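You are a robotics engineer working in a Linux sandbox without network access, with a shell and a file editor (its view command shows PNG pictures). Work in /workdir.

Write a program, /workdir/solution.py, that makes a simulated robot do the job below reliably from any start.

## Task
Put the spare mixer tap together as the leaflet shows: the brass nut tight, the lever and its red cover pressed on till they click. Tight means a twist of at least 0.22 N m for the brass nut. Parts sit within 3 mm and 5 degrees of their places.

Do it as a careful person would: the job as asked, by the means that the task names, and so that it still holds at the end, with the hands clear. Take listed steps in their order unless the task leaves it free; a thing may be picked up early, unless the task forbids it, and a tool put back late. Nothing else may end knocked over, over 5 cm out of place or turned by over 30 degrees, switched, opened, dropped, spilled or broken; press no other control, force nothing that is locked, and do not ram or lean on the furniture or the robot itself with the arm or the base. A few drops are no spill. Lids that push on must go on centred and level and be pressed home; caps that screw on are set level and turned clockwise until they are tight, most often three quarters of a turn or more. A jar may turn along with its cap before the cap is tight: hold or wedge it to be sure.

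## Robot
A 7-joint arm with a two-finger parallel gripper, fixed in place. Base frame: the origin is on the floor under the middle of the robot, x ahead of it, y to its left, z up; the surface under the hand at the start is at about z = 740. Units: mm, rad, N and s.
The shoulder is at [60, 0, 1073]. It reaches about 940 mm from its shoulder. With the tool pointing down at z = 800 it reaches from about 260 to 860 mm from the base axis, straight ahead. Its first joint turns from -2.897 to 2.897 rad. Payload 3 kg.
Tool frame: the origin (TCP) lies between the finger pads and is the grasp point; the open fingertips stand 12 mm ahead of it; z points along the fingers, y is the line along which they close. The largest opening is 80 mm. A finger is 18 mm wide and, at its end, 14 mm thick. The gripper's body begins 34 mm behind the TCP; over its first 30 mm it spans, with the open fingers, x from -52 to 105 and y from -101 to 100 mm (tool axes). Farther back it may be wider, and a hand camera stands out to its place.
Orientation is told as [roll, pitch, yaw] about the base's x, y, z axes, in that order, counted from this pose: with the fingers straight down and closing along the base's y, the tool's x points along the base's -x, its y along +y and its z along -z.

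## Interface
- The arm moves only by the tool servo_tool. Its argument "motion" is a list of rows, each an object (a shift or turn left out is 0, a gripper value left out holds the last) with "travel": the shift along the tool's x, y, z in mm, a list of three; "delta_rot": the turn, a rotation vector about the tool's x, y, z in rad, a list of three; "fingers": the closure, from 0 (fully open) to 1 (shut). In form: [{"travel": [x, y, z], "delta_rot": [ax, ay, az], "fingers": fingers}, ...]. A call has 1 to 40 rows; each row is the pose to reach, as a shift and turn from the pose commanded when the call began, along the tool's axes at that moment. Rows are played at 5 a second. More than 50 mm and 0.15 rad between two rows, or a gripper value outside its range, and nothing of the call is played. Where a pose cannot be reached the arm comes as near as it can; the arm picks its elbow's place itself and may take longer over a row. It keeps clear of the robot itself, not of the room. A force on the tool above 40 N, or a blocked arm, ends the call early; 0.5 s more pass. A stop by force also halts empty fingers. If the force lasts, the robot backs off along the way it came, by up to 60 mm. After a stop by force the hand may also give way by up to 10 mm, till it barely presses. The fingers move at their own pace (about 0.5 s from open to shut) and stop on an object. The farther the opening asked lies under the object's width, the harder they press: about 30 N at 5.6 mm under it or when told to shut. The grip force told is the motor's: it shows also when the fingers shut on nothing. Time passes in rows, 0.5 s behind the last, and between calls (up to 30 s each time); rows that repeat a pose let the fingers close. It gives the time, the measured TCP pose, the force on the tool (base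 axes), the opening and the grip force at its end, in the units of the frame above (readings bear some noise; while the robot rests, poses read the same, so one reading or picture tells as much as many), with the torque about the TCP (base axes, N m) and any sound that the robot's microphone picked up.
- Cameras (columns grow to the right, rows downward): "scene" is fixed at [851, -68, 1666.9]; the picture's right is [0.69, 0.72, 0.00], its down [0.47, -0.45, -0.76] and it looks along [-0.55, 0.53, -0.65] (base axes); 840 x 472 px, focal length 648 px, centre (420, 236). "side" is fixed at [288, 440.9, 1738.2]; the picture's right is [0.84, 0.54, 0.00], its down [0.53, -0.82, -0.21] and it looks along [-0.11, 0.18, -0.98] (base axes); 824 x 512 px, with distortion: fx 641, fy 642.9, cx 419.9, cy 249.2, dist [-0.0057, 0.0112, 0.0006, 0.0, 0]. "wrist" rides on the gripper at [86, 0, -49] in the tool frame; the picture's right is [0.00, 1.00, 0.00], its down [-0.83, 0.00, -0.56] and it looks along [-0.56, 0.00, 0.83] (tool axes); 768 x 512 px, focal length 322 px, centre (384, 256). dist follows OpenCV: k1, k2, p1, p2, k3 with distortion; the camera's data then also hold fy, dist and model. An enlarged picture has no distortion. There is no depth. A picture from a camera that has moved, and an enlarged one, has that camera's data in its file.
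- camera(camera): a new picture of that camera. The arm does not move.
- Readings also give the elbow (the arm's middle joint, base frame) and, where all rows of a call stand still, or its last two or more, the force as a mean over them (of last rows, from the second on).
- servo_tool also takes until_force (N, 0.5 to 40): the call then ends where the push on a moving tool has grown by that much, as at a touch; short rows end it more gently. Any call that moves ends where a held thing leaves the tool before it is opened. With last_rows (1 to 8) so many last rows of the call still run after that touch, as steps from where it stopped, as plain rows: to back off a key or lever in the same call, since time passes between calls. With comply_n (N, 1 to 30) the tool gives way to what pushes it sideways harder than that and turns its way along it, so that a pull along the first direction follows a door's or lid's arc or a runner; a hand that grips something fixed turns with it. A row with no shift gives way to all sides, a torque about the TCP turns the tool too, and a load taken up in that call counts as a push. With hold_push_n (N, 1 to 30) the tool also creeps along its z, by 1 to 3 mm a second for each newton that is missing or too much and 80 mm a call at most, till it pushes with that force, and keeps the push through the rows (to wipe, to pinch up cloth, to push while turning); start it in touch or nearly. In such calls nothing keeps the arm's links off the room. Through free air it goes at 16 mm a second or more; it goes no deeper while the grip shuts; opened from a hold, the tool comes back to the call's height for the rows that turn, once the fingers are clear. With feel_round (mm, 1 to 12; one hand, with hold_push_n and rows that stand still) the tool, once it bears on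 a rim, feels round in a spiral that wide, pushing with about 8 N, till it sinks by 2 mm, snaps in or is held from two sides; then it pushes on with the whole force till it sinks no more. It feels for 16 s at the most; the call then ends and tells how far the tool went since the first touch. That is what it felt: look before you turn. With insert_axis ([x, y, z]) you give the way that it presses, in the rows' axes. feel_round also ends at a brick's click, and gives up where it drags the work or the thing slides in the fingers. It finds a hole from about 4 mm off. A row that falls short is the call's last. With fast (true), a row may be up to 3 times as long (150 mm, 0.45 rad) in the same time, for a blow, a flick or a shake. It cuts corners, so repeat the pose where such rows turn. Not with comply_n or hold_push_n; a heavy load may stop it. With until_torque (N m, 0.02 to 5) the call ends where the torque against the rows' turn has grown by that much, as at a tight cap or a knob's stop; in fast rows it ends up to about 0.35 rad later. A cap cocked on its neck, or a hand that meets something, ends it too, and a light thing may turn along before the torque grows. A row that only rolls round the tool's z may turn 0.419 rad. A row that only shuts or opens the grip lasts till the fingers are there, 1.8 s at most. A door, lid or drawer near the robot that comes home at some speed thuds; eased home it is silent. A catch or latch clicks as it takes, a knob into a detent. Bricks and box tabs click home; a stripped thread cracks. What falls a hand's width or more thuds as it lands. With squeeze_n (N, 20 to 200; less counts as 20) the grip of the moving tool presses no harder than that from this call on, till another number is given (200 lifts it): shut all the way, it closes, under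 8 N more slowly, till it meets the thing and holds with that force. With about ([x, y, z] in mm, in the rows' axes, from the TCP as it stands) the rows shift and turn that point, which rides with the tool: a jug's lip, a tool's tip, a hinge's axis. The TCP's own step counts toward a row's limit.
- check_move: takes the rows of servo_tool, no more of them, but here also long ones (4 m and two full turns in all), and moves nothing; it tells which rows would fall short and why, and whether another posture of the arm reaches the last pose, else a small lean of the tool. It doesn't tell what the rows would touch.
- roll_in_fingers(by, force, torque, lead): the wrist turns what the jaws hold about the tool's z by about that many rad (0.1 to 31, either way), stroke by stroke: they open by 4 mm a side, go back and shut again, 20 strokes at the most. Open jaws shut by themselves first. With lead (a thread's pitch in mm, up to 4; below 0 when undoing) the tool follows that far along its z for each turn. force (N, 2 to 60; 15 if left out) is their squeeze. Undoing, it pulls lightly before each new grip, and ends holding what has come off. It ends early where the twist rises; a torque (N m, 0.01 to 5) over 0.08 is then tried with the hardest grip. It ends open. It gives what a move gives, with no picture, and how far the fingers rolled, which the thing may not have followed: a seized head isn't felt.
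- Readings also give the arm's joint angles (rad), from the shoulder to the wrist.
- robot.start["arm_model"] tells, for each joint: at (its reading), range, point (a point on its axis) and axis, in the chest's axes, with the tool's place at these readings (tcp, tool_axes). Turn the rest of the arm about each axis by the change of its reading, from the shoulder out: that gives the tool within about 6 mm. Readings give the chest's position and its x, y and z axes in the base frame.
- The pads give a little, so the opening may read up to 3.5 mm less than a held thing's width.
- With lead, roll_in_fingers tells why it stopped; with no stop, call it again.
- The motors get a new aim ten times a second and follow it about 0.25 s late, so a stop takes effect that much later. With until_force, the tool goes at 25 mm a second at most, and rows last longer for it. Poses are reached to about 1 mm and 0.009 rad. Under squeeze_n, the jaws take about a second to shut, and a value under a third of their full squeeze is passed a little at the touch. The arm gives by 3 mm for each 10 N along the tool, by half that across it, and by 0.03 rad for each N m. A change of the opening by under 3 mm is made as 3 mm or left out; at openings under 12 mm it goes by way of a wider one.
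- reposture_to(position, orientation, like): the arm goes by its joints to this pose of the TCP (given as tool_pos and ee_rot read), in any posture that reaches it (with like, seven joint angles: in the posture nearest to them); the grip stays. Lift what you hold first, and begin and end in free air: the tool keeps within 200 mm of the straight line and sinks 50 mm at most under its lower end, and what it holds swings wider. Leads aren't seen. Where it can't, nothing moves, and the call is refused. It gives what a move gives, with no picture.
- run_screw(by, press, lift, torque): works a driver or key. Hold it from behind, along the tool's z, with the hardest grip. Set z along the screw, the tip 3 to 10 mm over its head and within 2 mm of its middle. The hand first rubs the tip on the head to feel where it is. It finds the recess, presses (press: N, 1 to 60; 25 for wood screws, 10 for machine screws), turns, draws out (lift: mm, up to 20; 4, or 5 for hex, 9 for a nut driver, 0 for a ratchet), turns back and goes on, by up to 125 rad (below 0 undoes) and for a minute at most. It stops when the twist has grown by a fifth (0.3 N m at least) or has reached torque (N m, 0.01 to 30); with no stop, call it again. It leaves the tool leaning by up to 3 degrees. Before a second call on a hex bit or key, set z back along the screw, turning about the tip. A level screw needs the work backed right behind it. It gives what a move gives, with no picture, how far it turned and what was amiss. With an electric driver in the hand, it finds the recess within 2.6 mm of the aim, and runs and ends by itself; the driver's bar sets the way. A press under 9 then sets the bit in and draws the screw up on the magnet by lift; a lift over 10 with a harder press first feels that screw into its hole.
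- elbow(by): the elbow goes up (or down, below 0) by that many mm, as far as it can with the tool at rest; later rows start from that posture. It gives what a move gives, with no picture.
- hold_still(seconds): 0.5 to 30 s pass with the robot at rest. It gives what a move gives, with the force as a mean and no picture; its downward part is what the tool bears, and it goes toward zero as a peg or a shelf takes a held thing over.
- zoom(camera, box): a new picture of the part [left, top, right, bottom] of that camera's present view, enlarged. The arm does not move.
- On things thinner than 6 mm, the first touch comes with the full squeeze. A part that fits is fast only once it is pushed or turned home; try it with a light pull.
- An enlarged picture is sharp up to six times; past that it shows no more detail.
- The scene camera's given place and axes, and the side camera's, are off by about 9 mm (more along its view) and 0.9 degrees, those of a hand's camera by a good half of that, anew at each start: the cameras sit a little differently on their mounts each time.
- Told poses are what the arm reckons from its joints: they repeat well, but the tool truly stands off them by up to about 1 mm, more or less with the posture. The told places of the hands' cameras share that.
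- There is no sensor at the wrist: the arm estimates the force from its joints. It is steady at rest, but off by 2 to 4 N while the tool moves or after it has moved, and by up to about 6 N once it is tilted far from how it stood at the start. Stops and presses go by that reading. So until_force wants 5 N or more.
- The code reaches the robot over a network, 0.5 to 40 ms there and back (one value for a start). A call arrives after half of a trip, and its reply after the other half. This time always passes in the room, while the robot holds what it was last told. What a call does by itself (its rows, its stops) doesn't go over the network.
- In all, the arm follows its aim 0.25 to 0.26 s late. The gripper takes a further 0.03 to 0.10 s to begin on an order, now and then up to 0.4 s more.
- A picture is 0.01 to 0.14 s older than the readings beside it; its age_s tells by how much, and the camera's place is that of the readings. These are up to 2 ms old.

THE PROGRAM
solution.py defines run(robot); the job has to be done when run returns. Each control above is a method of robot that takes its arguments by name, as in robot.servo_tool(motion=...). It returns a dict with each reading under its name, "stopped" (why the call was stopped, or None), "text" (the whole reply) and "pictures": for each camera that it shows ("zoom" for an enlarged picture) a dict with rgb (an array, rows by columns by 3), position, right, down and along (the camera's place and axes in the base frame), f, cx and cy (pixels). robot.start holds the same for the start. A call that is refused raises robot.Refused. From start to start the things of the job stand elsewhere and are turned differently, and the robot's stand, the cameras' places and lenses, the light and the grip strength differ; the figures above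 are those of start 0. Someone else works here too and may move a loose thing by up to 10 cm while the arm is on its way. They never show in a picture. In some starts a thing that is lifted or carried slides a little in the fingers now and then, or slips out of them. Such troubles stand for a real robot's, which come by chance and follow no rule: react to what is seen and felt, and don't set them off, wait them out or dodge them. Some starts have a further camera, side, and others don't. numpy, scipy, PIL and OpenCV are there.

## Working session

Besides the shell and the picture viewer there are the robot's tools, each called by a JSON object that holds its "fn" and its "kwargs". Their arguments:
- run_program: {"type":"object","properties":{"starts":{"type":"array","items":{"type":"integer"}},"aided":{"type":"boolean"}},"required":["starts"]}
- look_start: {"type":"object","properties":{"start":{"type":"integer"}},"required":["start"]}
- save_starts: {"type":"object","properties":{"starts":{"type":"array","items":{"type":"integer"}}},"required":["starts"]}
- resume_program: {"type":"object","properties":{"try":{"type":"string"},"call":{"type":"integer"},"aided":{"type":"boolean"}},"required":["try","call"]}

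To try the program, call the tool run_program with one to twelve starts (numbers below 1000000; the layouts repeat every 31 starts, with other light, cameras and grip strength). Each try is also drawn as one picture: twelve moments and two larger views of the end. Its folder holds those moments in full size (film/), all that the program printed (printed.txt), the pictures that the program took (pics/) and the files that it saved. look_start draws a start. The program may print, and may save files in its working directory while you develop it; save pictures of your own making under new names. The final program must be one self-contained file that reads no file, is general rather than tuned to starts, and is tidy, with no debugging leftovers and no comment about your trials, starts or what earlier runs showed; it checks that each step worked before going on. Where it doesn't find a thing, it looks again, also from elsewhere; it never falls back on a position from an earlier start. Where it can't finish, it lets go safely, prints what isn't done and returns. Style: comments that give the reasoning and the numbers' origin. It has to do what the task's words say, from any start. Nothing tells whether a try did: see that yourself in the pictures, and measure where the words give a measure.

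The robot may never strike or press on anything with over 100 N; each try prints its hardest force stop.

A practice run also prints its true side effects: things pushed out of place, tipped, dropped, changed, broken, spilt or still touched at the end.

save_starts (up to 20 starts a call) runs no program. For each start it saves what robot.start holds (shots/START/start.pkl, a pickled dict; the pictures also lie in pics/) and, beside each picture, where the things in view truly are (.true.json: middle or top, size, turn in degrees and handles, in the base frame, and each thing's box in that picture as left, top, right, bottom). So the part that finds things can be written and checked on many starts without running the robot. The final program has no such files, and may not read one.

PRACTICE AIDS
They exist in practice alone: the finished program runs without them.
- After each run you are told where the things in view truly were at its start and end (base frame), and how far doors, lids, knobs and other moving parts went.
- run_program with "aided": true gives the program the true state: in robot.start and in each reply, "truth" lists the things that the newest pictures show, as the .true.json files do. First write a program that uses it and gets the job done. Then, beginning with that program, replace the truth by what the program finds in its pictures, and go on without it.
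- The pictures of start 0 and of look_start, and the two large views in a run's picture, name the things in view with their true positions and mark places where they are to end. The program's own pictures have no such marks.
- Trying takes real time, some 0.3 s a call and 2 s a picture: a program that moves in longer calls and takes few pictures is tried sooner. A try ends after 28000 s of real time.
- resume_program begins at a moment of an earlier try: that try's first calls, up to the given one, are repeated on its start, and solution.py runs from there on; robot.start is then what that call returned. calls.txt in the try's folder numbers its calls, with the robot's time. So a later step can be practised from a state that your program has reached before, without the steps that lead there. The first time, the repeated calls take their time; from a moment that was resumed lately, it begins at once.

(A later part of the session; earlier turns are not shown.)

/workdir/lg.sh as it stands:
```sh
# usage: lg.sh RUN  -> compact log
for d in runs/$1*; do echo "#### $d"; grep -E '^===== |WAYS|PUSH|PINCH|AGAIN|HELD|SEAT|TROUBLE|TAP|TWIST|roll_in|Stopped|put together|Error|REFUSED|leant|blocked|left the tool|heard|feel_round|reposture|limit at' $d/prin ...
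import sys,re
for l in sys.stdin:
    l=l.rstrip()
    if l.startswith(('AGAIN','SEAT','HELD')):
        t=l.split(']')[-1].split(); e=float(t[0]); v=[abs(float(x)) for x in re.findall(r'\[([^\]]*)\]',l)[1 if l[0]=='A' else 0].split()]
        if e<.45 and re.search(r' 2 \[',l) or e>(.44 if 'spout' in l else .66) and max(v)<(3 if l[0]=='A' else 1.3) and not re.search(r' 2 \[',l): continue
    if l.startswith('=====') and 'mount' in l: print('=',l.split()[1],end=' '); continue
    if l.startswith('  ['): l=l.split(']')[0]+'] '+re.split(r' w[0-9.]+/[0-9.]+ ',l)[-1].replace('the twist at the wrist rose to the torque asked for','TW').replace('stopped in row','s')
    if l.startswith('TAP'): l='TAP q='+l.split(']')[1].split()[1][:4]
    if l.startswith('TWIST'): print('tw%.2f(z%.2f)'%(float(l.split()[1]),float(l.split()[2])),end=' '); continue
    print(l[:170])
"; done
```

{"fn": "run_program", "kwargs": {"starts": [133,134,135,136,137,138,139,155]}}

```text
start 133: the program ran to its end; ended at 986 s after 460 calls; force stops 0; side effects: none; picture: runs/029_start133/film.png
truly, at the start (base frame, mm): base seal middle [26.0, 540.0, 762.0], turned -7.0 degrees; plinth ring middle [355.0, 762.0, 747.0], turned 138.0 degrees; slip ring middle [37.0, 629.0, 762.0], turned -7.0 degrees; swivel spout middle [-54.0, 624.0, 797.0], turned -97.0 degrees; slip ring middle [48.0, 719.0, 762.0], turned -7.0 degrees; tap cartridge middle [147.0, 704.0, 774.0], turned -174.0 degrees; dome cover middle [258.0, 765.0, 758.0], turned -64.0 degrees; brass nut middle [200.0, 472.0, 748.0], turned -168.0 degrees; spare tap lever middle [459.0, 633.0, 758.0], turned 97.0 degrees; screw cover middle [540.0, 727.0, 746.0], turned -26.0 degrees
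truly, at the end (base frame, mm): base seal middle [231.0, 617.0, 754.0], turned -111.0 degrees; plinth ring middle [230.0, 618.0, 764.0], turned 144.0 degrees; slip ring middle [230.0, 618.0, 835.0], turned -72.0 degrees; swivel spout middle [156.0, 618.0, 819.0], turned 0.0 degrees; slip ring middle [230.0, 618.0, 774.0], turned -149.0 degrees; tap cartridge middle [230.0, 618.0, 859.0], turned -9.0 degrees; dome cover middle [230.0, 617.0, 856.0], turned -93.0 degrees; brass nut middle [230.0, 618.0, 855.0], turned 169.0 degrees; spare tap lever middle [192.0, 618.0, 895.0], turned 0.0 degrees; screw cover middle [230.0, 618.0, 908.0], turned -32.0 degrees; tap leaflet middle [230.0, 937.0, 873.0], turned 0.0 degrees; tap parts board middle [-8.0, 635.0, 766.0], turned -7.0 degrees
==================================================================================================================================================================================================================================================================================================================================================================================================================================================================================================================================================================================================================================================================================================================================================================================================================================================================================================================================================================================================================================================================================================================================================================================================================================================================================================================================================================================================================================================================================================================================================================================================================================================================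=================================================================================================================================================================================================================================================================================================================================================================================================================================================================================================================================================================================================================================================================================================================================================================================================================================================================================================================================

start 134: the program ran to its end; ended at 1278 s after 597 calls; force stops 0; side effects: none; picture: runs/029_start134/film.png
truly, at the start (base frame, mm): base seal middle [96.0, 583.0, 762.0], turned -9.0 degrees; plinth ring middle [479.0, 674.0, 747.0], turned 3.0 degrees; slip ring middle [110.0, 672.0, 762.0], turned -9.0 degrees; swivel spout middle [-20.0, 625.0, 779.0], turned 74.0 degrees; slip ring middle [123.0, 761.0, 762.0], turned -9.0 degrees; tap cartridge middle [273.0, 832.0, 774.0], turned -85.0 degrees; dome cover middle [381.0, 735.0, 758.0], turned -157.0 degrees; brass nut middle [601.0, 563.0, 748.0], turned -6.0 degrees; spare tap lever middle [254.0, 539.0, 758.0], turned -43.0 degrees; screw cover middle [201.0, 837.0, 746.0], turned -63.0 degrees; tap parts board middle [65.0, 679.0, 766.0], turned -9.0 degrees; rail knob middle [-95.0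, 628.0, 752.0], turned 0.0 degrees; rail knob middle [-155.0, 628.0, 752.0], turned 0.0 degrees
truly, at the end (base frame, mm): base seal middle [279.0, 668.0, 754.0], turned -20.0 degrees; plinth ring middle [280.0, 668.0, 764.0], turned 19.0 degrees; slip ring middle [280.0, 668.0, 774.0], turned 15.0 degrees; swivel spout middle [206.0, 668.0, 819.0], turned 0.0 degrees; slip ring middle [280.0, 668.0, 835.0], turned 170.0 degrees; tap cartridge middle [280.0, 667.0, 859.0], turned -142.0 degrees; dome cover middle [280.0, 668.0, 856.0], turned -151.0 degrees; brass nut middle [280.0, 668.0, 855.0], turned 16.0 degrees; spare tap lever middle [243.0, 667.0, 895.0], turned 1.0 degrees; screw cover middle [280.0, 667.0, 908.0], turned -76.0 degrees; tap parts board middle [65.0, 679.0, 766.0], turned -9.0 degrees; tap leaflet middle [280.0, 987.0, 873.0], turned 0.0 degrees
===================================================================================================================================================================================================================================================================================================================================================================================================================================================================================================================================================================================================================================================================================================================================================================================================================================================================================================================================================================================================================================================================================================================================================================================================================================================================================================================================================================================================================================================================================================================================================================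================================================================================================================================================================================================================================================================================================================================================================================================================================================================================================================================================================================================================================================================================================================================================================================================================================================================================================================================================================================================================================

start 135: the program ran to its end; ended at 375 s after 133 calls; force stops 0; side effects: none; picture: runs/029_start135/film.png
truly, at the start (base frame, mm): base seal middle [351.0, 474.0, 762.0], turned -48.0 degrees; plinth ring middle [795.0, 196.0, 747.0], turned -152.0 degrees; slip ring middle [418.0, 534.0, 762.0], turned -48.0 degrees; swivel spout middle [293.0, 601.0, 779.0], turned 29.0 degrees; slip ring middle [485.0, 594.0, 762.0], turned -48.0 degrees; tap cartridge middle [412.0, 327.0, 774.0], turned -123.0 degrees; dome cover middle [646.0, 356.0, 758.0], turned -142.0 degrees; brass nut middle [492.0, 271.0, 748.0], turned 104.0 degrees; spare tap lever middle [742.0, 317.0, 758.0], turned 62.0 degrees; screw cover middle [606.0, 461.0, 746.0], turned 143.0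 degrees; rail knob middle [235.0, 653.0, 752.0], turned -45.0 degrees; tap parts board middle [388.0, 568.0, 766.0], turned -48.0 degrees; cutlery pot middle [281.0, 741.0, 787.0], turned -45.0 degrees; rail knob middle [193.0, 695.0, 752.0], turned -45.0 degrees
truly, at the end (base frame, mm): base seal middle [529.0, 416.0, 754.0], turned -65.0 degrees; plinth ring middle [617.0, 339.0, 765.0], turned -130.0 degrees; slip ring middle [418.0, 534.0, 762.0], turned -48.0 degrees; swivel spout middle [293.0, 601.0, 779.0], turned 29.0 degrees; slip ring middle [485.0, 594.0, 762.0], turned -48.0 degrees; tap cartridge middle [412.0, 327.0, 774.0], turned -123.0 degrees; dome cover middle [648.0, 355.0, 758.0], turned -143.0 degrees; brass nut middle [492.0, 271.0, 748.0], turned 104.0 degrees; spare tap lever middle [742.0, 317.0, 758.0], turned 62.0 degrees; screw cover middle [606.0, 461.0, 746.0], turned 143.0 degrees
=====================================================================================================================================================================================================================================================================================================================================================================================================================================================================================================================================================================================================================================================================================================================================================================================================================================================================================================================================================================================================================================================================================================================================================================================================================================================================================================================================================================================================================================================================================================================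==============================================================================================================================================================================================================================================================================================================================================================================================================================================================================================================================================================================================================================================================================================================================================================================================================================================================================================================================================================================================================================================================================

start 136: the program ran to its end; ended at 2038 s after 1142 calls; force stops 0; side effects: none; picture: runs/029_start136/film.png
truly, at the start (base frame, mm): base seal middle [-2.0, 526.0, 762.0], turned -8.0 degrees; plinth ring middle [332.0, 434.0, 747.0], turned -31.0 degrees; slip ring middle [11.0, 615.0, 762.0], turned -8.0 degrees; swivel spout middle [-155.0, 545.0, 760.0], turned 122.0 degrees; slip ring middle [24.0, 704.0, 762.0], turned -8.0 degrees; tap cartridge middle [242.0, 730.0, 774.0], turned -107.0 degrees; dome cover middle [486.0, 595.0, 758.0], turned 133.0 degrees; brass nut middle [335.0, 606.0, 748.0], turned 152.0 degrees; spare tap lever middle [181.0, 508.0, 758.0], turned 16.0 degrees; screw cover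 middle [324.0, 777.0, 746.0], turned -19.0 degrees; tap parts board middle [-34.0, 621.0, 766.0], turned -8.0 degrees; rail knob middle [-216.0, 540.0, 752.0], turned -14.0 degrees
truly, at the end (base frame, mm): base seal middle [180.0, 617.0, 754.0], turned -24.0 degrees; plinth ring middle [180.0, 618.0, 764.0], turned 9.0 degrees; slip ring middle [180.0, 618.0, 773.0], turned -23.0 degrees; swivel spout middle [109.0, 638.0, 792.0], turned -15.0 degrees; slip ring middle [181.0, 618.0, 838.0], turned 81.0 degrees; tap cartridge middle [180.0, 618.0, 859.0], turned -126.0 degrees; dome cover middle [180.0, 618.0, 858.0], turned 159.0 degrees; brass nut middle [180.0, 618.0, 855.0], turned 137.0 degrees; spare tap lever middle [143.0, 617.0, 895.0], turned 1.0 degrees; screw cover middle [180.0, 618.0, 908.0], turned -9.0 degrees; tap leaflet middle [60.0, 888.0, 873.0], turned 3.0 degrees; tap parts board middle [-41.0, 622.0, 766.0], turned -7.0 degrees
==============================================================================================================================================================================================================================================================================================================================================================================================================================================================================================================================================================================================================================================================================================================================================================================================================================================================================================================================================================================================================================================================================================================================================================================================================================================================================================================================================================================================================================================================================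=====================================================================================================================================================================================================================================================================================================================================================================================================================================================================================================================================================================================================================================================================================================================================================================================================================================================================================================================================================================================================================================================================================================================

start 137: the program ran to its end; ended at 1546 s after 723 calls; force stops 0; side effects: mt nut was dropped, not set down; mt cartridge was dropped, not set down; mt lever was dropped, not set down; picture: runs/029_start137/film.png
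truly, at the start (base frame, mm): base seal middle [285.0, 604.0, 762.0], turned -55.0 degrees; plinth ring middle [591.0, 466.0, 747.0], turned -125.0 degrees; slip ring middle [358.0, 656.0, 762.0], turned -55.0 degrees; swivel spout middle [300.0, 847.0, 760.0], turned -135.0 degrees; slip ring middle [432.0, 708.0, 762.0], turned -55.0 degrees; tap cartridge middle [691.0, 270.0, 774.0], turned 14.0 degrees; dome cover middle [408.0, 335.0, 758.0], turned -34.0 degrees; brass nut middle [553.0, 573.0, 748.0], turned 130.0 degrees; spare tap lever middle [752.0, 358.0, 758.0], turned -5.0 degrees; screw cover middle [432.0, 260.0, 746.0], turned -38.0 degrees; tap parts board middle [332.0, 693.0, 766.0], turned -55.0 degrees
truly, at the end (base frame, mm): base seal middle [458.0, 487.0, 754.0], turned -77.0 degrees; plinth ring middle [458.0, 487.0, 764.0], turned -114.0 degrees; slip ring middle [458.0, 486.0, 774.0], turned -70.0 degrees; swivel spout middle [406.0, 539.0, 819.0], turned -46.0 degrees; slip ring middle [458.0, 487.0, 835.0], turned -70.0 degrees; tap cartridge middle [458.0, 486.0, 859.0], turned 45.0 degrees; dome cover middle [458.0, 487.0, 856.0], turned -27.0 degrees; brass nut middle [458.0, 486.0, 855.0], turned 27.0 degrees; spare tap lever middle [431.0, 512.0, 895.0], turned -44.0 degrees; screw cover middle [458.0, 486.0, 908.0], turned -24.0 degrees; tap leaflet middle [684.0, 712.0, 873.0], turned -45.0 degrees; tap parts board middle [333.0, 693.0, 766.0], turned -55.0 degrees
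================================================================================================================================================================================================================================================================================================================================================================================================================================================================================================================================================================================================================================================================================================================================================================================================================================================================================================================================================================================================================================================================================================================================================================================================================================================================================================================================================================================================================================================================================================================================================================================================================================================================================================================================================================================================================================================================================================================================================================================================================================================================================================================================================================================================================================================================================================================================================================================================================================================================================================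===================================================================================================

start 138: the program ran to its end; ended at 275 s after 121 calls; force stops 0; side effects: none; picture: runs/029_start138/film.png
truly, at the start (base frame, mm): base seal middle [565.0, 104.0, 762.0], turned -93.0 degrees; plinth ring middle [732.0, -129.0, 747.0], turned 90.0 degrees; slip ring middle [655.0, 100.0, 762.0], turned -93.0 degrees; swivel spout middle [699.0, 236.0, 779.0], turned -145.0 degrees; slip ring middle [745.0, 95.0, 762.0], turned -93.0 degrees; tap cartridge middle [603.0, -301.0, 774.0], turned -113.0 degrees; dome cover middle [751.0, -1.0, 758.0], turned 87.0 degrees; brass nut middle [693.0, -292.0, 748.0], turned -61.0 degrees; spare tap lever middle [902.0, -251.0, 758.0], turned 153.0 degrees; screw cover middle [511.0, -120.0, 746.0], turned 170.0 degrees
truly, at the end (base frame, mm): base seal middle [616.0, -24.0, 851.0], turned 164.0 degrees; plinth ring middle [732.0, -129.0, 747.0], turned 90.0 degrees; slip ring middle [657.0, 101.0, 762.0], turned -95.0 degrees; swivel spout middle [699.0, 236.0, 779.0], turned -145.0 degrees; slip ring middle [745.0, 95.0, 762.0], turned -93.0 degrees; tap cartridge middle [603.0, -301.0, 774.0], turned -113.0 degrees; dome cover middle [751.0, -1.0, 758.0], turned 87.0 degrees; brass nut middle [693.0, -292.0, 748.0], turned -61.0 degrees; spare tap lever middle [902.0, -251.0, 758.0], turned 153.0 degrees; screw cover middle [511.0, -120.0, 746.0], turned 170.0 degrees; tap parts board middle [657.0, 145.0, 766.0], turned -93.0 degrees; tap leaflet middle [927.0, 40.0, 873.0], turned -89.0 degrees
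================================================================================================================================================================================================================================================================================================================================================================================================================================================================================================================================================================================================================================================================================================================================================================================================================================================================================================================================================================================================================================================================================================================================================================================================================================================================================================================================================================================================================================================================================================================================================================================================================================================================================================================================================================================================================================================================================================================================================================================================================================================================================================================================================================================================================================================================================================================================================================================================================================================================================================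===================================================================================================

start 139: the program ran to its end; ended at 746 s after 364 calls; force stops 0; side effects: none; picture: runs/029_start139/film.png
truly, at the start (base frame, mm): base seal middle [433.0, 482.0, 762.0], turned -43.0 degrees; plinth ring middle [699.0, 257.0, 747.0], turned 125.0 degrees; slip ring middle [494.0, 548.0, 762.0], turned -43.0 degrees; swivel spout middle [428.0, 331.0, 771.0], turned -65.0 degrees; slip ring middle [556.0, 614.0, 762.0], turned -43.0 degrees; tap cartridge middle [632.0, 471.0, 774.0], turned -133.0 degrees; dome cover middle [611.0, 133.0, 758.0], turned -101.0 degrees; brass nut middle [719.0, 378.0, 748.0], turned -67.0 degrees; spare tap lever middle [842.0, 205.0, 758.0], turned 52.0 degrees; screw cover middle [721.0, 465.0, 746.0], turned -46.0 degrees
truly, at the end (base frame, mm): base seal middle [565.0, 380.0, 755.0], turned -69.0 degrees; plinth ring middle [564.0, 380.0, 764.0], turned 139.0 degrees; slip ring middle [565.0, 380.0, 774.0], turned -58.0 degrees; swivel spout middle [512.0, 433.0, 819.0], turned -45.0 degrees; slip ring middle [564.0, 381.0, 835.0], turned -58.0 degrees; tap cartridge middle [564.0, 381.0, 859.0], turned 69.0 degrees; dome cover middle [564.0, 381.0, 856.0], turned -79.0 degrees; brass nut middle [564.0, 380.0, 855.0], turned -86.0 degrees; spare tap lever middle [537.0, 407.0, 895.0], turned -44.0 degrees; screw cover middle [564.0, 381.0, 908.0], turned -45.0 degrees; tap parts board middle [461.0, 579.0, 766.0], turned -43.0 degrees; tap leaflet middle [790.0, 606.0, 873.0], turned -45.0 degrees
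================================================================================================================================================================================================================================================================================================================================================================================================================================================================================================================================================================================================================================================================================================================================================================================================================================================================================================================================================================================================================================================================================================================================================================================================================================================================================================================================================================================================================================================================================================================================================================================================================================================================================================================================================================================================================================================================================================================================================================================================================================================================================================================================================================================================================================================================================================================================================================================================================================================================================================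===================================================================================================

start 155: the program ran to its end; ended at 462 s after 228 calls; force stops 0; side effects: none; picture: runs/029_start155/film.png
truly, at the start (base frame, mm): base seal middle [57.0, 570.0, 762.0], turned 3.0 degrees; plinth ring middle [447.0, 564.0, 747.0], turned 13.0 degrees; slip ring middle [52.0, 660.0, 762.0], turned 3.0 degrees; swivel spout middle [201.0, 659.0, 775.0], turned 82.0 degrees; slip ring middle [47.0, 750.0, 762.0], turned 3.0 degrees; tap cartridge middle [467.0, 688.0, 774.0], turned -149.0 degrees; dome cover middle [374.0, 662.0, 758.0], turned -22.0 degrees; brass nut middle [212.0, 482.0, 748.0], turned -83.0 degrees; spare tap lever middle [368.0, 798.0, 758.0], turned 177.0 degrees; screw cover middle [343.0, 595.0, 746.0], turned -159.0 degrees
truly, at the end (base frame, mm): base seal middle [230.0, 618.0, 754.0], turned -16.0 degrees; plinth ring middle [231.0, 618.0, 764.0], turned -132.0 degrees; slip ring middle [231.0, 618.0, 774.0], turned -12.0 degrees; swivel spout middle [156.0, 618.0, 819.0], turned 0.0 degrees; slip ring middle [117.0, 714.0, 742.0], turned 3.0 degrees; tap cartridge middle [378.0, 555.0, 774.0], turned -149.0 degrees; dome cover middle [374.0, 662.0, 758.0], turned -22.0 degrees; brass nut middle [212.0, 482.0, 748.0], turned -83.0 degrees; spare tap lever middle [567.0, 388.0, 758.0], turned 108.0 degrees; screw cover middle [466.0, 498.0, 746.0], turned -172.0 degrees; cutlery pot middle [-175.0, 673.0, 787.0], turned 0.0 degrees; tap parts board middle [7.0, 658.0, 766.0], turned 3.0 degrees; rail knob middle [-145.0, 578.0, 752.0], turned 0.0 degrees; rail knob middle [-205.0, 578.0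, 752.0], turned 0.0 degrees
===================================================================================================================================================================================================================================================================================================================================================================================================================================================================================================================================================================================================================================================================================================================================================================================================================================================================================================================================================================================================================================================================================================================================================================================================================================================================================================================================================================================================================================================================================================================================================================================================================================================================================================================================================================================================================================================================================================================================================================================================================================================================================================================================================================================================================================================================================================================================================================================================================================================================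================================================================================================================================
```

```bash
cd /workdir && for s in 135 138 155; do sh lg.sh 029_start$s | cut -c1-210; done
```

```text
#### runs/029_start135
TAP q=0.78
= 0   [36] heard: thud
= 1 TROUBLE forced drop plinth ring 18 22 [ 19.44   7.24 143.5 ]
  [48] heard: thud
TROUBLE the plinth ring slipped in the fingers
WAYS plinth ring [(np.float64(0.42), 2.55, [620.0, 341.0, 759.0]), (np.float64(0.29), 2.85, [623.0, 339.0, 750.0])]
===== 1 plinth ring [569.01 121.82 773.6 ] [-0.7  -2.6  -1.33] 74.5
AGAIN plinth ring [616.92 339.44 763.2 ] [ 0.65  0.37 -1.57] [-0.    0.04  0.01] 0.52 0.20946721732616425
TROUBLE the plinth ring isn't where it was
WAYS plinth ring [(np.float64(0.28), 2.83, [623.0, 339.0, 750.0])]
===== 1 plinth ring [572.33 112.08 790.48] [-0.16 -0.59 -7.01] 74.5
AGAIN plinth ring [621.14 342.03 755.78] [ 0.07  2.87 -0.77] [0.01 0.02 0.  ] 0.5 None
TROUBLE the plinth ring isn't where it was
WAYS plinth ring []
WAYS plinth ring []
Stopped: the plinth ring wasn't found. Not done: plinth ring, slip ring, spout, slip ring, cartridge, brass nut, dome cover, lever, red cover.
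#### runs/029_start138
TAP q=0.83
= 0 TROUBLE forced drop base seal 11 14 [-30.21  -1.73 143.  ]
  [29] heard: thud
TROUBLE the base seal slipped in the fingers
WAYS base seal [(0.91, 0.25, [604.0, 74.0, 758.0]), (0.91, 0.25, [604.0, 74.0, 758.0]), (0.91, 0.25, [604.0, 74.0, 758.0]), (0.91, 0.25, [604.0, 74.0, 758.0]), (0.9, 0.25
===== 0 base seal [ 455.42 -272.11  740.62] [-11.35 -21.05  14.4 ] 25
= 0   [94] the tool went since the first touch: [-3.4 8.0 0.0]
  [103] the tool went since the first touch: [-0.5 4.2 0.1] | s 2: it sank and bears again or is held from two sides; the commanded pose is now the measured one
SEAT base seal 1 [-0.61  0.02 -0.71] [-0.13 -0.35  0.  ] 0.24 0.023224610835313797
SEAT base seal 2 [-0.29  2.45 97.77] [-20.25  -8.07   0.24] 0.56 0.6998187899589539
SEAT base seal 2 [-0.25  1.63 95.51] [-19.3   -5.96   0.35] 0.56 0.6618251800537109
SEAT base seal 2 [ 0.32  0.21 84.79] [-3.99 -1.26 -0.06] 0.48 0.5902063846588135
SEAT base seal 2 [-0.54  0.24 82.03] [-0.66  6.92  0.02] 0.45 0.4761134684085846
SEAT base seal 1 [-0.39 -0.09 -0.57] [ 0.06 -0.24  0.  ] 0.23 0.00819828175008297
SEAT base seal 2 [-1.08  2.36 94.87] [-13.04 -15.92  -1.16] 0.53 0.6323575973510742
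SEAT base seal 2 [-1.16  3.52 96.08] [-16.43 -15.28  -0.66] 0.55 0.662389874458313
Stopped: the base seal hangs on the tap where the fingers can't take it. Not done: base seal, plinth ring, slip ring, spout, slip ring, cartridge, brass nut, dome cover, 
#### runs/029_start155
TAP q=0.80
===== 0 spout [428.36 471.99 746.66] [-0.38 -0.05 41.06] 71
= 0 SEAT base seal 1 [0.08 0.83 1.19] [-0.15  0.13  0.  ] 0.55 0.917767345905304
= 1 = 2 ===== 3 red cover [568.36 388.81 740.1 ] [-0. -0. 13.] 33.8
TROUBLE forced drop red cover 12 21 [ 273.63 -147.63   92.01]
TROUBLE the red cover slipped in the fingers
WAYS red cover [(0.86, 0.01, [466.0, 499.0, 747.0]), (np.float64(0.73), 3.13, [466.0, 499.0, 745.0]), (np.float64(0.5), 1.5, [466.0, 497.0, 746.0]), (np.float64(0.49), 1.
===== 3 lever [548.89 421.4  740.  ] [-0.   -0.02 40.97] 23.6
TROUBLE forced drop lever 5 27 [107.57 174.62 123.86]
TROUBLE the lever slipped in the fingers
WAYS lever [(0.67, 0.0, [375.0, 776.0, 757.0]), (0.67, 0.0, [375.0, 776.0, 757.0])]
===== 3 lever [555.82 424.64 740.  ] [ 0.09 -0.69 39.4 ] 23.6
===== 3 cartridge [376.81 556.08 740.  ] [ 0.39  0.   48.06] 39.1
= 3 = 4 TROUBLE forced drop slip ring 10 19 [-87.79  75.22 139.91]
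TROUBLE the slip ring slipped in the fingers
SEAT slip ring 2 [-0.57  0.23  0.7 ] [-0.37 -0.27  0.  ] 0.49 0.07644243538379669
SEAT slip ring 2 [-1.53 -0.62  3.57] [-1.69  5.32  0.09] 0.46 0.08695319294929504
SEAT slip ring 2 [-1.57  0.31  2.21] [-0.52  5.59  0.15] 0.49 0.08308925479650497
SEAT slip ring 2 [-1.54 -0.96  0.51] [-8.64  5.86  0.2 ] 0.52 0.08705677837133408
WAYS slip ring [(0.89, 0.01, [118.0, 714.0, 744.0]), (0.89, 0.01, [118.0, 714.0, 744.0]), (0.88, 0.0, [118.0, 713.0, 745.0]), (0.88, 0.0, [118.0, 713.0, 745.0]), (0.88, 0
Stopped: the hand finds no way to take the slip ring. Not done: slip ring, cartridge, brass nut, dome cover, lever, red cover.
```

```bash
cd /workdir && sh lg.sh 029_start136 | cut -c1-190 | head -120
```

```text
#### runs/029_start136
TAP q=0.79
= 0 = 1 TROUBLE forced drop plinth ring 10 18 [ 92.65 -91.32 143.5 ]
  [53] heard: thud
TROUBLE the plinth ring slipped in the fingers
WAYS plinth ring [(np.float64(0.78), 0.01, [296.0, 496.0, 746.0]), (np.float64(0.78), 0.01, [296.0, 496.0, 746.0]), (np.float64(0.24), 3.07, [296.0, 497.0, 744.0])]
= 1 = 2 TROUBLE forced drop slip ring 15 16 [  0.    0.  138.5]
TROUBLE the slip ring slipped in the fingers
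SEAT slip ring 2 [-0.41 -0.07  0.81] [-0.35 -0.08  0.  ] 0.82 0.05210282653570175
===== 3 spout [  5.07 382.19 767.49] [-61.39  -5.02  41.24] 35.6
TROUBLE forced drop spout 15 20 [-249.86 -234.03   94.43]
TROUBLE the spout slipped in the fingers
WAYS spout [(0.44, 0.18, [-90.0, 405.0, 802.0])]
===== 3 lever [251.36 441.7  740.  ] [ 0.  0. 19.] 59
AGAIN lever [215.75 517.8  740.01] [-0.12  0.07  0.01] [-0.   -0.   -0.02] 0.07 0.005896637681871653
TROUBLE the lever isn't where it was
WAYS lever [(0.76, 0.0, [129.0, 521.0, 759.0]), (0.76, 0.0, [129.0, 521.0, 759.0])]
===== 3 lever [229.65 448.25 740.  ] [ 0. -0. 19.] 59
===== 3 red cover [395.39 448.46 740.  ] [ 0.18  0.67 15.4 ] 33.8
= 3 AGAIN spout [-44.67 454.56 746.2 ] [ 1.03  0.9  -0.35] [ 0.   -0.   -0.01] 0.42 0.43617838621139526
TROUBLE the spout isn't where it was
WAYS spout [(0.45, 0.18, [-90.0, 405.0, 801.0])]
= 3 SEAT spout 1 [0.27 0.41 0.55] [-0.27  0.62 -0.59] 0.43 0.7300119996070862
= 4 HELD slip ring [ 0.14 -0.03 -1.38] [ 0.2   0.09 -0.  ] 0.77
SEAT slip ring 1 [0.09 1.03 3.96] [-1.05 -0.12 -0.  ] 0.73 0.23081640899181366
SEAT slip ring 2 [-0.06  0.57  5.1 ] [0.16 1.18 0.01] 0.87 0.2371126413345337
= 4 SEAT slip ring 1 [0.16 0.87 3.8 ] [-1.01 -0.14 -0.  ] 0.74 0.2411188930273056
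SEAT slip ring 2 [-0.16  0.23  5.15] [0.03 1.15 0.01] 0.87 0.22261786460876465
= 4 SEAT slip ring 1 [0.47 0.61 4.06] [-0.51  0.03 -0.  ] 0.77 0.168757364153862
SEAT slip ring 2 [0.15 0.15 5.28] [0.11 1.31 0.  ] 0.87 0.1547715812921524
= 4 SEAT slip ring 1 [0.5  0.81 4.22] [-0.59  0.02 -0.  ] 0.77 0.2962223291397095
SEAT slip ring 2 [0.28 0.25 5.27] [0.02 1.16 0.  ] 0.87 0.279446005821228
= 4 SEAT slip ring 1 [0.45 0.2  0.45] [-0.15  0.54  0.  ] 0.44 0.08146396279335022
SEAT slip ring 2 [0.24 0.16 5.27] [0.16 1.18 0.  ] 0.87 0.16107098758220673
= 4 SEAT slip ring 1 [0.99 0.58 4.13] [-0.5  -0.1  -0.01] 0.76 0.20018386840820312
SEAT slip ring 2 [0.43 0.11 5.31] [0.2  1.06 0.  ] 0.86 0.1666727364063263
= 4 SEAT slip ring 1 [0.11 0.45 3.65] [-0.57 -0.21 -0.  ] 0.74 0.1789657175540924
SEAT slip ring 2 [-0.01  0.17  3.72] [-0.64  0.35 -0.  ] 0.77 0.14372465014457703
= 4 SEAT slip ring 1 [0.43 0.64 3.72] [-0.52  0.02 -0.  ] 0.77 0.19537748396396637
SEAT slip ring 2 [0.16 0.13 4.86] [-0.01  0.91  0.  ] 0.86 0.19522860646247864
= 4 SEAT slip ring 1 [0.83 0.41 3.53] [-0.7  -0.04 -0.  ] 0.76 0.19731952250003815
SEAT slip ring 2 [ 0.18 -0.13  4.8 ] [0.08 0.87 0.  ] 0.86 0.19078005850315094
= 4 SEAT slip ring 1 [0.47 0.61 3.82] [-0.6   0.06 -0.  ] 0.76 0.16187487542629242
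SEAT slip ring 2 [0.17 0.   4.71] [ 0.14  0.88 -0.  ] 0.86 0.1883281171321869
= 4 SEAT slip ring 1 [0.72 0.8  4.01] [-0.38  0.08 -0.  ] 0.76 0.3299940526485443
SEAT slip ring 2 [0.29 0.12 4.89] [0.08 0.98 0.  ] 0.86 0.32286006212234497
= 4 SEAT slip ring 1 [0.15 0.72 3.89] [-0.55 -0.16 -0.  ] 0.78 0.21526294946670532
SEAT slip ring 2 [-0.07  0.07  4.94] [0.28 0.95 0.  ] 0.87 0.2305360585451126
= 4 SEAT slip ring 1 [0.41 1.01 4.06] [-0.47 -0.07 -0.  ] 0.78 0.16599656641483307
SEAT slip ring 2 [0.17 0.39 4.93] [0.21 1.08 0.  ] 0.87 0.22642847895622253
= 4 SEAT slip ring 1 [0.67 0.69 4.  ] [-0.48 -0.1  -0.  ] 0.75 0.28196951746940613
SEAT slip ring 2 [0.31 0.23 4.86] [0.06 0.82 0.  ] 0.87 0.1592247486114502
= 4 SEAT slip ring 1 [0.45 0.93 4.19] [-0.54  0.21 -0.  ] 0.79 0.2482098639011383
SEAT slip ring 2 [-0.04  0.33  4.82] [0.16 1.04 0.  ] 0.87 0.21138232946395874
= 4 SEAT slip ring 1 [0.29 0.96 4.1 ] [-0.6   0.09 -0.  ] 0.78 0.23093436658382416
SEAT slip ring 2 [0.05 0.3  4.63] [0.15 1.01 0.  ] 0.87 0.2618555426597595
= 4 SEAT slip ring 1 [0.55 0.5  3.72] [-0.41 -0.08 -0.  ] 0.77 0.2205803394317627
SEAT slip ring 2 [0.53 0.08 3.63] [-0.83  0.29 -0.  ] 0.76 0.148365780711174
= 4 SEAT slip ring 1 [0.63 0.45 3.52] [-0.63  0.05 -0.  ] 0.79 0.20830634236335754
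SEAT slip ring 2 [0.26 0.03 4.62] [0.16 0.99 0.  ] 0.87 0.13165542483329773
= 4 SEAT slip ring 1 [0.92 0.3  3.  ] [-0.42  0.16 -0.  ] 0.8 0.13218297064304352
SEAT slip ring 2 [0.52 0.01 3.81] [0.03 0.86 0.  ] 0.86 0.2301226407289505
= 4 SEAT slip ring 1 [0.28 1.   3.4 ] [-0.22  0.84  0.  ] 0.85 0.18687136471271515
SEAT slip ring 2 [0.02 0.47 3.37] [0.16 0.89 0.  ] 0.86 0.23589210212230682
= 4 SEAT slip ring 1 [0.64 0.48 2.68] [-0.56  0.24 -0.  ] 0.82 0.25332340598106384
SEAT slip ring 2 [0.04 0.23 3.32] [0.01 0.84 0.  ] 0.86 0.19520817697048187
= 4 SEAT slip ring 1 [-0.25  0.28  2.77] [-0.28  0.71  0.  ] 0.85 0.3005264401435852
SEAT slip ring 2 [-0.1  -0.12  3.06] [-0.01  0.95  0.  ] 0.85 0.1588640660047531
= 4 SEAT slip ring 1 [-0.05  0.26  2.29] [-0.41  0.46  0.  ] 0.81 0.21386174857616425
SEAT slip ring 2 [-0.17 -0.2   2.88] [-0.05  0.95 -0.  ] 0.84 0.2888786196708679
= 4 SEAT slip ring 1 [0.21 0.36 2.63] [-0.06  0.9   0.  ] 0.85 0.21969540417194366
SEAT slip ring 2 [0.39 0.24 2.87] [-0.03  0.88  0.  ] 0.86 0.15789161622524261
= 4 SEAT slip ring 1 [0.08 0.44 2.45] [-0.25  0.89  0.  ] 0.84 0.21750202775001526
SEAT slip ring 2 [0.03 0.34 2.48] [0.01 0.97 0.  ] 0.85 0.2439936399459839
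= 4 SEAT slip ring 1 [0.54 0.37 2.25] [-0.18  0.93  0.  ] 0.85 0.19461524486541748
SEAT slip ring 2 [0.22 0.14 2.5 ] [ 0.03  1.   -0.  ] 0.86 0.16806863248348236
= 4 SEAT slip ring 1 [0.37 0.29 2.15] [-0.1   0.92  0.  ] 0.85 0.1362674981355667
SEAT slip ring 2 [0.29 0.13 2.43] [0.02 1.01 0.  ] 0.86 0.24773867428302765
= 4 SEAT slip ring 1 [0.31 0.16 2.12] [0.02 1.   0.  ] 0.85 0.2807461619377136
= 5 = 6 TROUBLE forced drop brass nut 9 17 [119.93  -6.08 183.  ]
  [924] heard: thud
TROUBLE the brass nut slipped in the fingers
WAYS brass nut [(np.float64(0.88), 0.01, [335.0, 605.0, 748.0]), (np.float64(0.88), 0.01, [335.0, 605.0, 748.0]), (np.float64(0.52), 3.13, [334.0, 605.0, 747.0]), (np.flo
= 6   [962] fingers rolled: 17.977 | strokes: 7
  [965] fingers rolled: 1.117 | strokes: 3 | stopped: TW
tw0.64(z-0.11) = 7 TROUBLE forced drop dome cover 7 23 [306.11 -22.55 193.  ]
  [1011] heard: thud
TROUBLE the dome cover slipped in the fingers
WAYS dome cover [(0.72, 0.01, [491.0, 584.0, 758.0]), (0.72, 0.01, [491.0, 584.0, 758.0])]
= 7 SEAT dome cover 1 [-0.5   0.64  1.98] [-0.22  1.29  0.01] 0.83 0.9763851165771484
= 8   [1071] heard: snap | s 14: FORCE
SEAT lever 2 [-0.08  0.17  0.1 ] [-0.1  -0.15  0.64] 0.71 0.8896698951721191
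= 9 TROUBLE forced drop red cover 16 21 [ 46.2  -23.71 195.02]
  [1085] heard: thud
TROUBLE the red cover slipped in the fingers
WAYS red cover [(0.86, 0.01, [260.0, 574.0, 747.0]), (0.86, 0.01, [260.0, 574.0, 747.0]), (np.float64(0.76), 3.13, [260.0, 573.0, 745.0]), (np.float64(0.49), 1.96, [259.0
===== 9 red cover [362.41 564.05 740.  ] [-0.7   0.54 15.87] 33.8
= 9   [1139] heard: snap | s 12: FORCE
The tap is put together.
```

```bash
cd /workdir && export OMP_NUM_THREADS=1 && grep -n -B8 "^WAYS spout" runs/029_start136/printed.txt | grep -E "pic|FOUND spout|WAYS" | cut -c1-150; grep -B8 "^WAYS plinth" runs/029_start135/printed.txt | grep -E "pic|FOUND plinth|WAYS"| cut -c1-150; grep -B1 "^AGAIN plinth" runs/029_start135/printed.txt | cut -c1-150; sed -n '/===== 0 base seal \[/,$p' runs/029_start138/printed.txt | grep -v "miss\|FOUND" | cut -c1-210 | head -90
```

```text
354-  [170] pic
357-  [172] pic
358:WAYS spout [(0.44, 0.18, [-90.0, 405.0, 802.0])]
482-  [236] pic
485-  [238] pic
486:WAYS spout [(0.45, 0.18, [-90.0, 405.0, 801.0])]
FOUND plinth ring True (np.float64(0.83), array([617.2 , 339.28, 763.4 ]), 2.68)
  [69] pic
  [71] pic
WAYS plinth ring [(np.float64(0.42), 2.55, [620.0, 341.0, 759.0]), (np.float64(0.29), 2.85, [623.0, 339.0, 750.0])]
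FOUND plinth ring True (np.float64(0.85), array([617.2 , 339.3 , 762.22]), 2.73)
  [88] pic
  [90] pic
WAYS plinth ring [(np.float64(0.28), 2.83, [623.0, 339.0, 750.0])]
FOUND plinth ring True (np.float64(0.92), array([ 33.17, 398.55, 770.95]), 1.39)
  [107] pic
  [109] pic
WAYS plinth ring []
  [129] pic
  [132] pic
WAYS plinth ring []
  [40] pic
AGAIN plinth ring [795.73 195.63 740.05] [ 0.86 -0.1   0.05] [ 0. -0.  0.] 0.82 0.9618679285049438
--
  [73] pic
AGAIN plinth ring [616.92 339.44 763.2 ] [ 0.65  0.37 -1.57] [-0.    0.04  0.01] 0.52 0.20946721732616425
--
  [92] pic
AGAIN plinth ring [621.14 342.03 755.78] [ 0.07  2.87 -0.77] [0.01 0.02 0.  ] 0.5 None
===== 0 base seal [ 455.42 -272.11  740.62] [-11.35 -21.05  14.4 ] 25
  [53] t135.5 18  [589.2 79.5 830.8] [0.098 0.038 1.122] F[0.5 1.2 0.6] T[-0.16 0.05 0.17] w24.7/0.1 
  [54] pic
AGAIN base seal [604.42  75.8  755.47] [0.07 1.25 0.05] [ 0. -0. -0.] 0.8 0.9994980096817017
  [55] t136.9 3  [587.4 82.1 817.1] [0.098 0.03 1.117] F[0.0 2.5 -0.6] T[-0.25 0.04 0.17] w24.7/0.1 
  [56] t139.8 12 until_force=6.0 [582.6 81.8 773.8] [0.099 0.03 1.117] F[-1.2 1.5 -0.8] T[-0.33 -0.17 0.15] w24.7/0.1 
  [57] t140.8 2 until_force=6.0 [582.6 81.9 772.0] [0.099 0.03 1.117] F[-1.9 1.2 -1.7] T[-0.26 -0.24 0.14] w24.7/0.1 
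  [58] t142.1 3 squeeze_n=60 [582.3 82.0 772.5] [0.099 0.032 1.117] F[-2.9 1.6 0.1] T[-0.37 -0.25 0.13] w7.0/29.2 
  [59] t144.1 7 until_force=20 [582.7 81.6 788.6] [0.098 0.029 1.117] F[-1.5 0.4 -0.8] T[-0.18 -0.14 0.11] w6.5/29.1 
  [60] t150.4 29  [446.5 -249.5 780.8] [-0.004 0.26 0.365] F[-0.8 3.7 -0.2] T[-0.31 -0.08 0.09] w6.5/28.9 
  [61] t153.2 13 until_force=6.0 [445.5 -249.8 756.3] [-0.004 0.26 0.365] F[-0.6 1.7 1.9] T[-0.1 0.0 0.06] w6.5/29.2 stopped in row 11: FORCE
  [62] t154.2 2  [445.5 -249.8 757.7] [-0.004 0.26 0.365] F[0.1 1.8 1.0] T[-0.08 0.03 0.09] w6.5/28.8 
  [63] t155.3 3  [445.5 -249.8 757.7] [-0.004 0.26 0.365] F[0.0 1.8 1.1] T[-0.11 0.05 0.07] w24.7/0.1 
  [64] t157.4 8  [460.3 -244.2 816.1] [-0.004 0.26 0.365] F[-2.5 2.1 -0.7] T[-0.23 -0.18 0.23] w24.7/0.0 
===== 0 base seal mount [-23.7   -3.12  14.  ] 25
  [65] t160.8 14  [467.1 -252.2 813.8] [0.002 0.007 -0.553] F[-1.2 2.0 0.5] T[-0.3 -0.03 0.2] w24.7/0.0 
  [66] pic
AGAIN base seal [ 455.35 -273.2   739.95] [ 0.56 -1.3  -0.05] [-0. -0.  0.] 0.92 0.9722160696983337
  [67] t162.2 3  [467.6 -252.5 798.5] [-0.004 0.0 -0.553] F[0.4 1.4 1.0] T[-0.26 0.11 0.13] w24.7/0.1 
  [68] t165.2 12 until_force=6.0 [468.4 -252.9 757.9] [0.003 -0.005 -0.552] F[-0.8 0.0 -0.1] T[0.05 -0.11 -0.04] w24.7/0.1 
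  [69] t166.1 2 until_force=6.0 [467.7 -253.1 753.6] [-0.003 0.0 -0.552] F[-0.3 0.4 0.6] T[0.01 -0.11 -0.03] w24.7/0.1 
  [70] t167.4 3 squeeze_n=60 [467.7 -253.1 753.5] [-0.004 0.0 -0.543] F[0.2 0.5 0.3] T[0.01 -0.03 -0.03] w7.5/28.6 
  [71] t169.4 7 until_force=20 [467.9 -252.6 769.3] [-0.004 0.0 -0.543] F[-0.2 1.3 0.6] T[-0.1 -0.14 0.03] w7.5/29.0 
  [72] t173.9 20  [620.6 -6.8 884.4] [0.005 0.0 -0.054] F[-1.9 2.3 -1.0] T[-0.13 -0.22 0.11] w7.5/29.0 
  [73] pic
HELD base seal [-0.93 -0.24 -1.27] [ 1.29  0.43 -0.  ] 0.92
  [74] t175.2 3  [618.1 -6.0 873.0] [0.017 -0.003 -0.054] F[-1.3 2.7 0.6] T[-0.16 -0.05 0.17] w7.5/29.8 
  [75] t176.2 2  [618.5 -5.5 871.0] [0.03 -0.009 -0.054] F[-1.2 1.5 -0.9] T[-0.07 -0.09 0.15] w7.5/29.2 
  [76] t178.1 9 until_force=6.0 [618.7 -5.6 867.8] [0.021 -0.012 -0.054] F[-1.5 1.0 -0.6] T[0.01 -0.18 0.03] w7.5/28.4 stopped in row 7: FORCE
ENTRY base seal 114.70150114522198 [-1.5  1.  -0.6]
  [77] t179.8 6  [618.5 -5.6 877.3] [0.017 -0.005 -0.054] F[-3.0 0.5 -0.2] T[0.05 -0.3 0.06] w7.5/29.0 
  [78] pic
HELD base seal [-0.03 -0.01  0.05] [-0.09 -0.01 -0.  ] 0.93
  [79] t180.9 2  [618.1 -5.6 873.4] [0.03 -0.009 -0.054] F[-2.4 0.3 -0.7] T[0.02 -0.24 0.12] w7.5/29.2 
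  [80] t181.9 2  [618.1 -5.4 873.3] [0.017 -0.005 -0.054] F[-2.4 0.0 -1.3] T[0.08 -0.23 0.11] w7.5/28.9 
  [81] t182.8 2  [618.9 -5.4 871.4] [0.017 -0.005 -0.054] F[-2.0 -0.4 -1.5] T[0.13 -0.18 0.19] w7.5/29.3 
  [82] t183.7 2  [618.3 -5.9 871.5] [0.021 -0.012 -0.054] F[-1.9 0.2 -1.8] T[0.04 -0.2 0.19] w7.5/28.5 
  [83] t184.7 2  [618.0 -5.6 870.3] [0.03 -0.008 -0.054] F[-2.5 0.3 -1.4] T[0.1 -0.22 0.14] w7.5/28.7 
  [84] t185.6 2  [618.9 -5.3 871.2] [0.017 -0.004 -0.054] F[-2.6 0.2 -0.9] T[0.05 -0.26 0.19] w7.5/29.1 
  [85] t187.7 9 until_force=6.0 [619.0 -5.5 867.6] [0.017 -0.004 -0.054] F[-2.0 0.3 -1.3] T[0.03 -0.23 0.12] w7.5/29.4 stopped in row 8: FORCE
ENTRY base seal 114.5424009007462 [-2.   0.3 -1.3]
  [86] t189.4 6  [618.2 -5.9 877.8] [0.023 -0.012 -0.054] F[-2.2 -1.2 -1.3] T[0.31 -0.2 0.21] w7.5/28.8 
  [87] pic
HELD base seal [-0.   -0.    0.06] [-0.13 -0.    0.  ] 0.92
  [88] t190.7 2  [618.2 -5.9 873.5] [0.019 -0.005 -0.054] F[-2.6 -0.9 -1.0] T[0.26 -0.24 0.12] w7.5/28.8 
  [89] t191.7 2  [617.8 -4.8 871.0] [0.017 -0.004 -0.054] F[-3.0 -0.7 -0.5] T[0.25 -0.24 0.15] w7.5/29.0 
  [90] t192.6 2  [619.1 -5.9 871.3] [0.023 -0.012 -0.054] F[-3.3 -1.0 -0.2] T[0.29 -0.33 0.14] w7.5/28.6 
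  [91] t193.5 2  [618.2 -6.0 871.1] [0.018 -0.003 -0.054] F[-3.1 -0.6 0.3] T[0.27 -0.41 0.17] w7.5/28.8 
  [92] t194.5 2  [618.6 -4.8 871.3] [0.023 -0.012 -0.054] F[-2.8 -0.8 0.5] T[0.25 -0.35 0.06] w7.5/29.5 
  [93] t196.4 9 until_force=6.0 [618.7 -5.3 867.5] [0.019 -0.009 -0.054] F[-2.0 -0.7 0.9] T[0.17 -0.31 0.07] w7.5/29.4 stopped in row 7: FORCE
  [94] t213.5 2 hold_push_n=8,feel_round=2.5 [614.9 2.6 867.6] [0.01 -0.005 -0.079] F[-5.2 -0.6 8.7] T[-0.34 -0.06 -0.09] w7.5/29.3 the tool went since the first touch: [-3.4 8.0 0.0]
ENTRY base seal 114.64935458314278 [-5.2 -0.6  8.7]
  [95] t215.5 7  [620.0 -4.0 875.3] [0.028 -0.011 -0.077] F[-1.5 0.1 -1.0] T[-0.06 -0.11 -0.05] w7.5/29.8 
  [96] pic
HELD base seal [-0.03 -0.02 -0.19] [ 0.41 -0.33 -0.  ] 0.93
  [97] t216.6 2  [619.2 -5.2 872.8] [0.024 -0.002 -0.077] F[-0.7 -0.2 -0.5] T[-0.08 -0.04 -0.02] w7.5/28.8 
  [98] t217.5 2  [618.8 -5.8 871.8] [0.024 -0.002 -0.077] F[-0.7 -0.4 -0.5] T[-0.05 -0.05 -0.03] w7.5/28.8 
  [99] t218.4 2  [618.4 -5.8 870.2] [0.024 -0.002 -0.077] F[-0.6 -0.8 -0.2] T[0.06 -0.04 -0.07] w7.5/29.1 
  [100] t219.4 2  [619.5 -5.2 871.2] [0.024 -0.004 -0.077] F[-0.5 -0.9 -0.7] T[0.07 -0.07 -0.02] w7.5/29.0 
  [101] t220.3 2  [619.6 -6.0 871.3] [0.031 0.002 -0.075] F[-0.4 -0.5 -0.3] T[0.05 -0.08 -0.01] w7.5/28.9 
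  [102] t222.4 9 until_force=6.0 [618.9 -6.4 867.5] [0.031 0.002 -0.077] F[-1.9 -0.1 0.1] T[-0.02 -0.16 0.0] w7.5/28.7 stopped in row 8: FORCE
  [103] t229.9 2 hold_push_n=8,feel_round=2.5 [618.4 -2.1 867.5] [0.021 0.002 -0.085] F[-1.0 2.0 0.7] T[-0.12 -0.11 0.06] w7.5/29.1 the tool went since the first touch: [-0.5 4.2 0.1] | stopped in row 2: it san
ENTRY base seal 114.46520983583423 [-1.   2.   0.7]
  [104] t231.0 3 until_force=6.0 [618.5 -2.3 867.5] [0.021 0.002 -0.087] F[-0.5 1.7 0.4] T[-0.17 -0.09 0.05] w7.5/28.9 stopped in row 2: FORCE
DOWN base seal 114.46520983583423 [-0.5  1.7  0.4]
  [105] t232.3 3  [618.5 -2.3 867.5] [0.021 0.002 -0.087] F[-0.1 1.6 -0.8] T[-0.12 -0.11 0.07] w24.7/0.0 
  [106] t234.4 8  [619.0 -4.0 927.6] [0.021 0.002 -0.087] F[-0.9 2.1 -0.6] T[-0.14 -0.1 0.05] w24.7/0.2 
  [107] pic
SEAT base seal 1 [-0.61  0.02 -0.71] [-0.13 -0.35  0.  ] 0.24 0.023224610835313797
  [108] t237.7 12  [618.5 -29.4 943.2] [0.005 0.003 -0.948] F[0.1 0.6 -1.0] T[0.05 -0.03 0.04] w80.1/0.0 
  [109] pic
  [110] t241.9 18  [618.1 -29.4 943.3] [0.0 0.002 0.843] F[-1.3 1.5 2.6] T[-0.16 -0.16 0.21] w80.1/0.0 
  [111] pic
SEAT base seal 2 [-0.27 -0.2  -0.27] [ 0.07 -0.01 -0.  ] 0.26 0.023048035800457
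SEAT base seal 2 [-0.29  2.45 97.77] [-20.25  -8.07   0.24] 0.56 0.6998187899589539
SEAT base seal 2 [-0.25  1.63 95.51] [-19.3   -5.96   0.35] 0.56 0.6618251800537109
SEAT base seal 2 [ 0.32  0.21 84.79] [-3.99 -1.26 -0.06] 0.48 0.5902063846588135
SEAT base seal 2 [-0.13  0.29 82.69] [-0.64  3.92  0.  ] 0.44 0.4883568286895752
SEAT base seal 2 [-0.54  0.24 82.03] [-0.66  6.92  0.02] 0.45 0.4761134684085846
SEAT base seal 2 [ 1.47 -2.27 69.91] [ 2.54  4.2  -0.02] 0.29 0.37881916761398315
SEAT base seal 2 [ 1.08 -3.23 63.99] [ 4.55  9.36 -0.17] 0.29 0.312958687543869
SEAT base seal 2 [ 0.02  0.49 53.49] [0.55 1.24 0.04] 0.22 0.195576474070549
SEAT base seal 2 [ 1.69  1.61 45.87] [-1.33  0.78 -0.09] 0.22 0.18506446480751038
SEAT base seal 2 [ 1.49  1.29 36.17] [ 3.34 -3.96  0.  ] 0.23 0.15252520143985748
SEAT base seal 2 [ 0.55  0.35 31.4 ] [ 6.28 -3.53  0.  ] 0.27 0.12006061524152756
SEAT base seal 2 [ 0.85  0.57 29.27] [6.28 0.08 0.17] 0.25 0.10440076887607574
SEAT base seal 2 [ 1.63  1.28 21.56] [2.13 5.82 0.06] 0.21 0.06274811923503876
SEAT base seal 2 [ 5.89 -0.91 11.54] [-2.18  1.31 -0.03] 0.21 0.08208760619163513
SEAT base seal 2 [ 0.58 -0.64  0.34] [-2.13 -5.96  0.05] 0.3 0.037301383912563324
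  [112] t251.5 9  [617.8 -29.8 890.3] [0.0 0.0 0.382] F[-1.4 -0.8 1.2] T[0.13 -0.07 0.06] w46.0/0.0 
```

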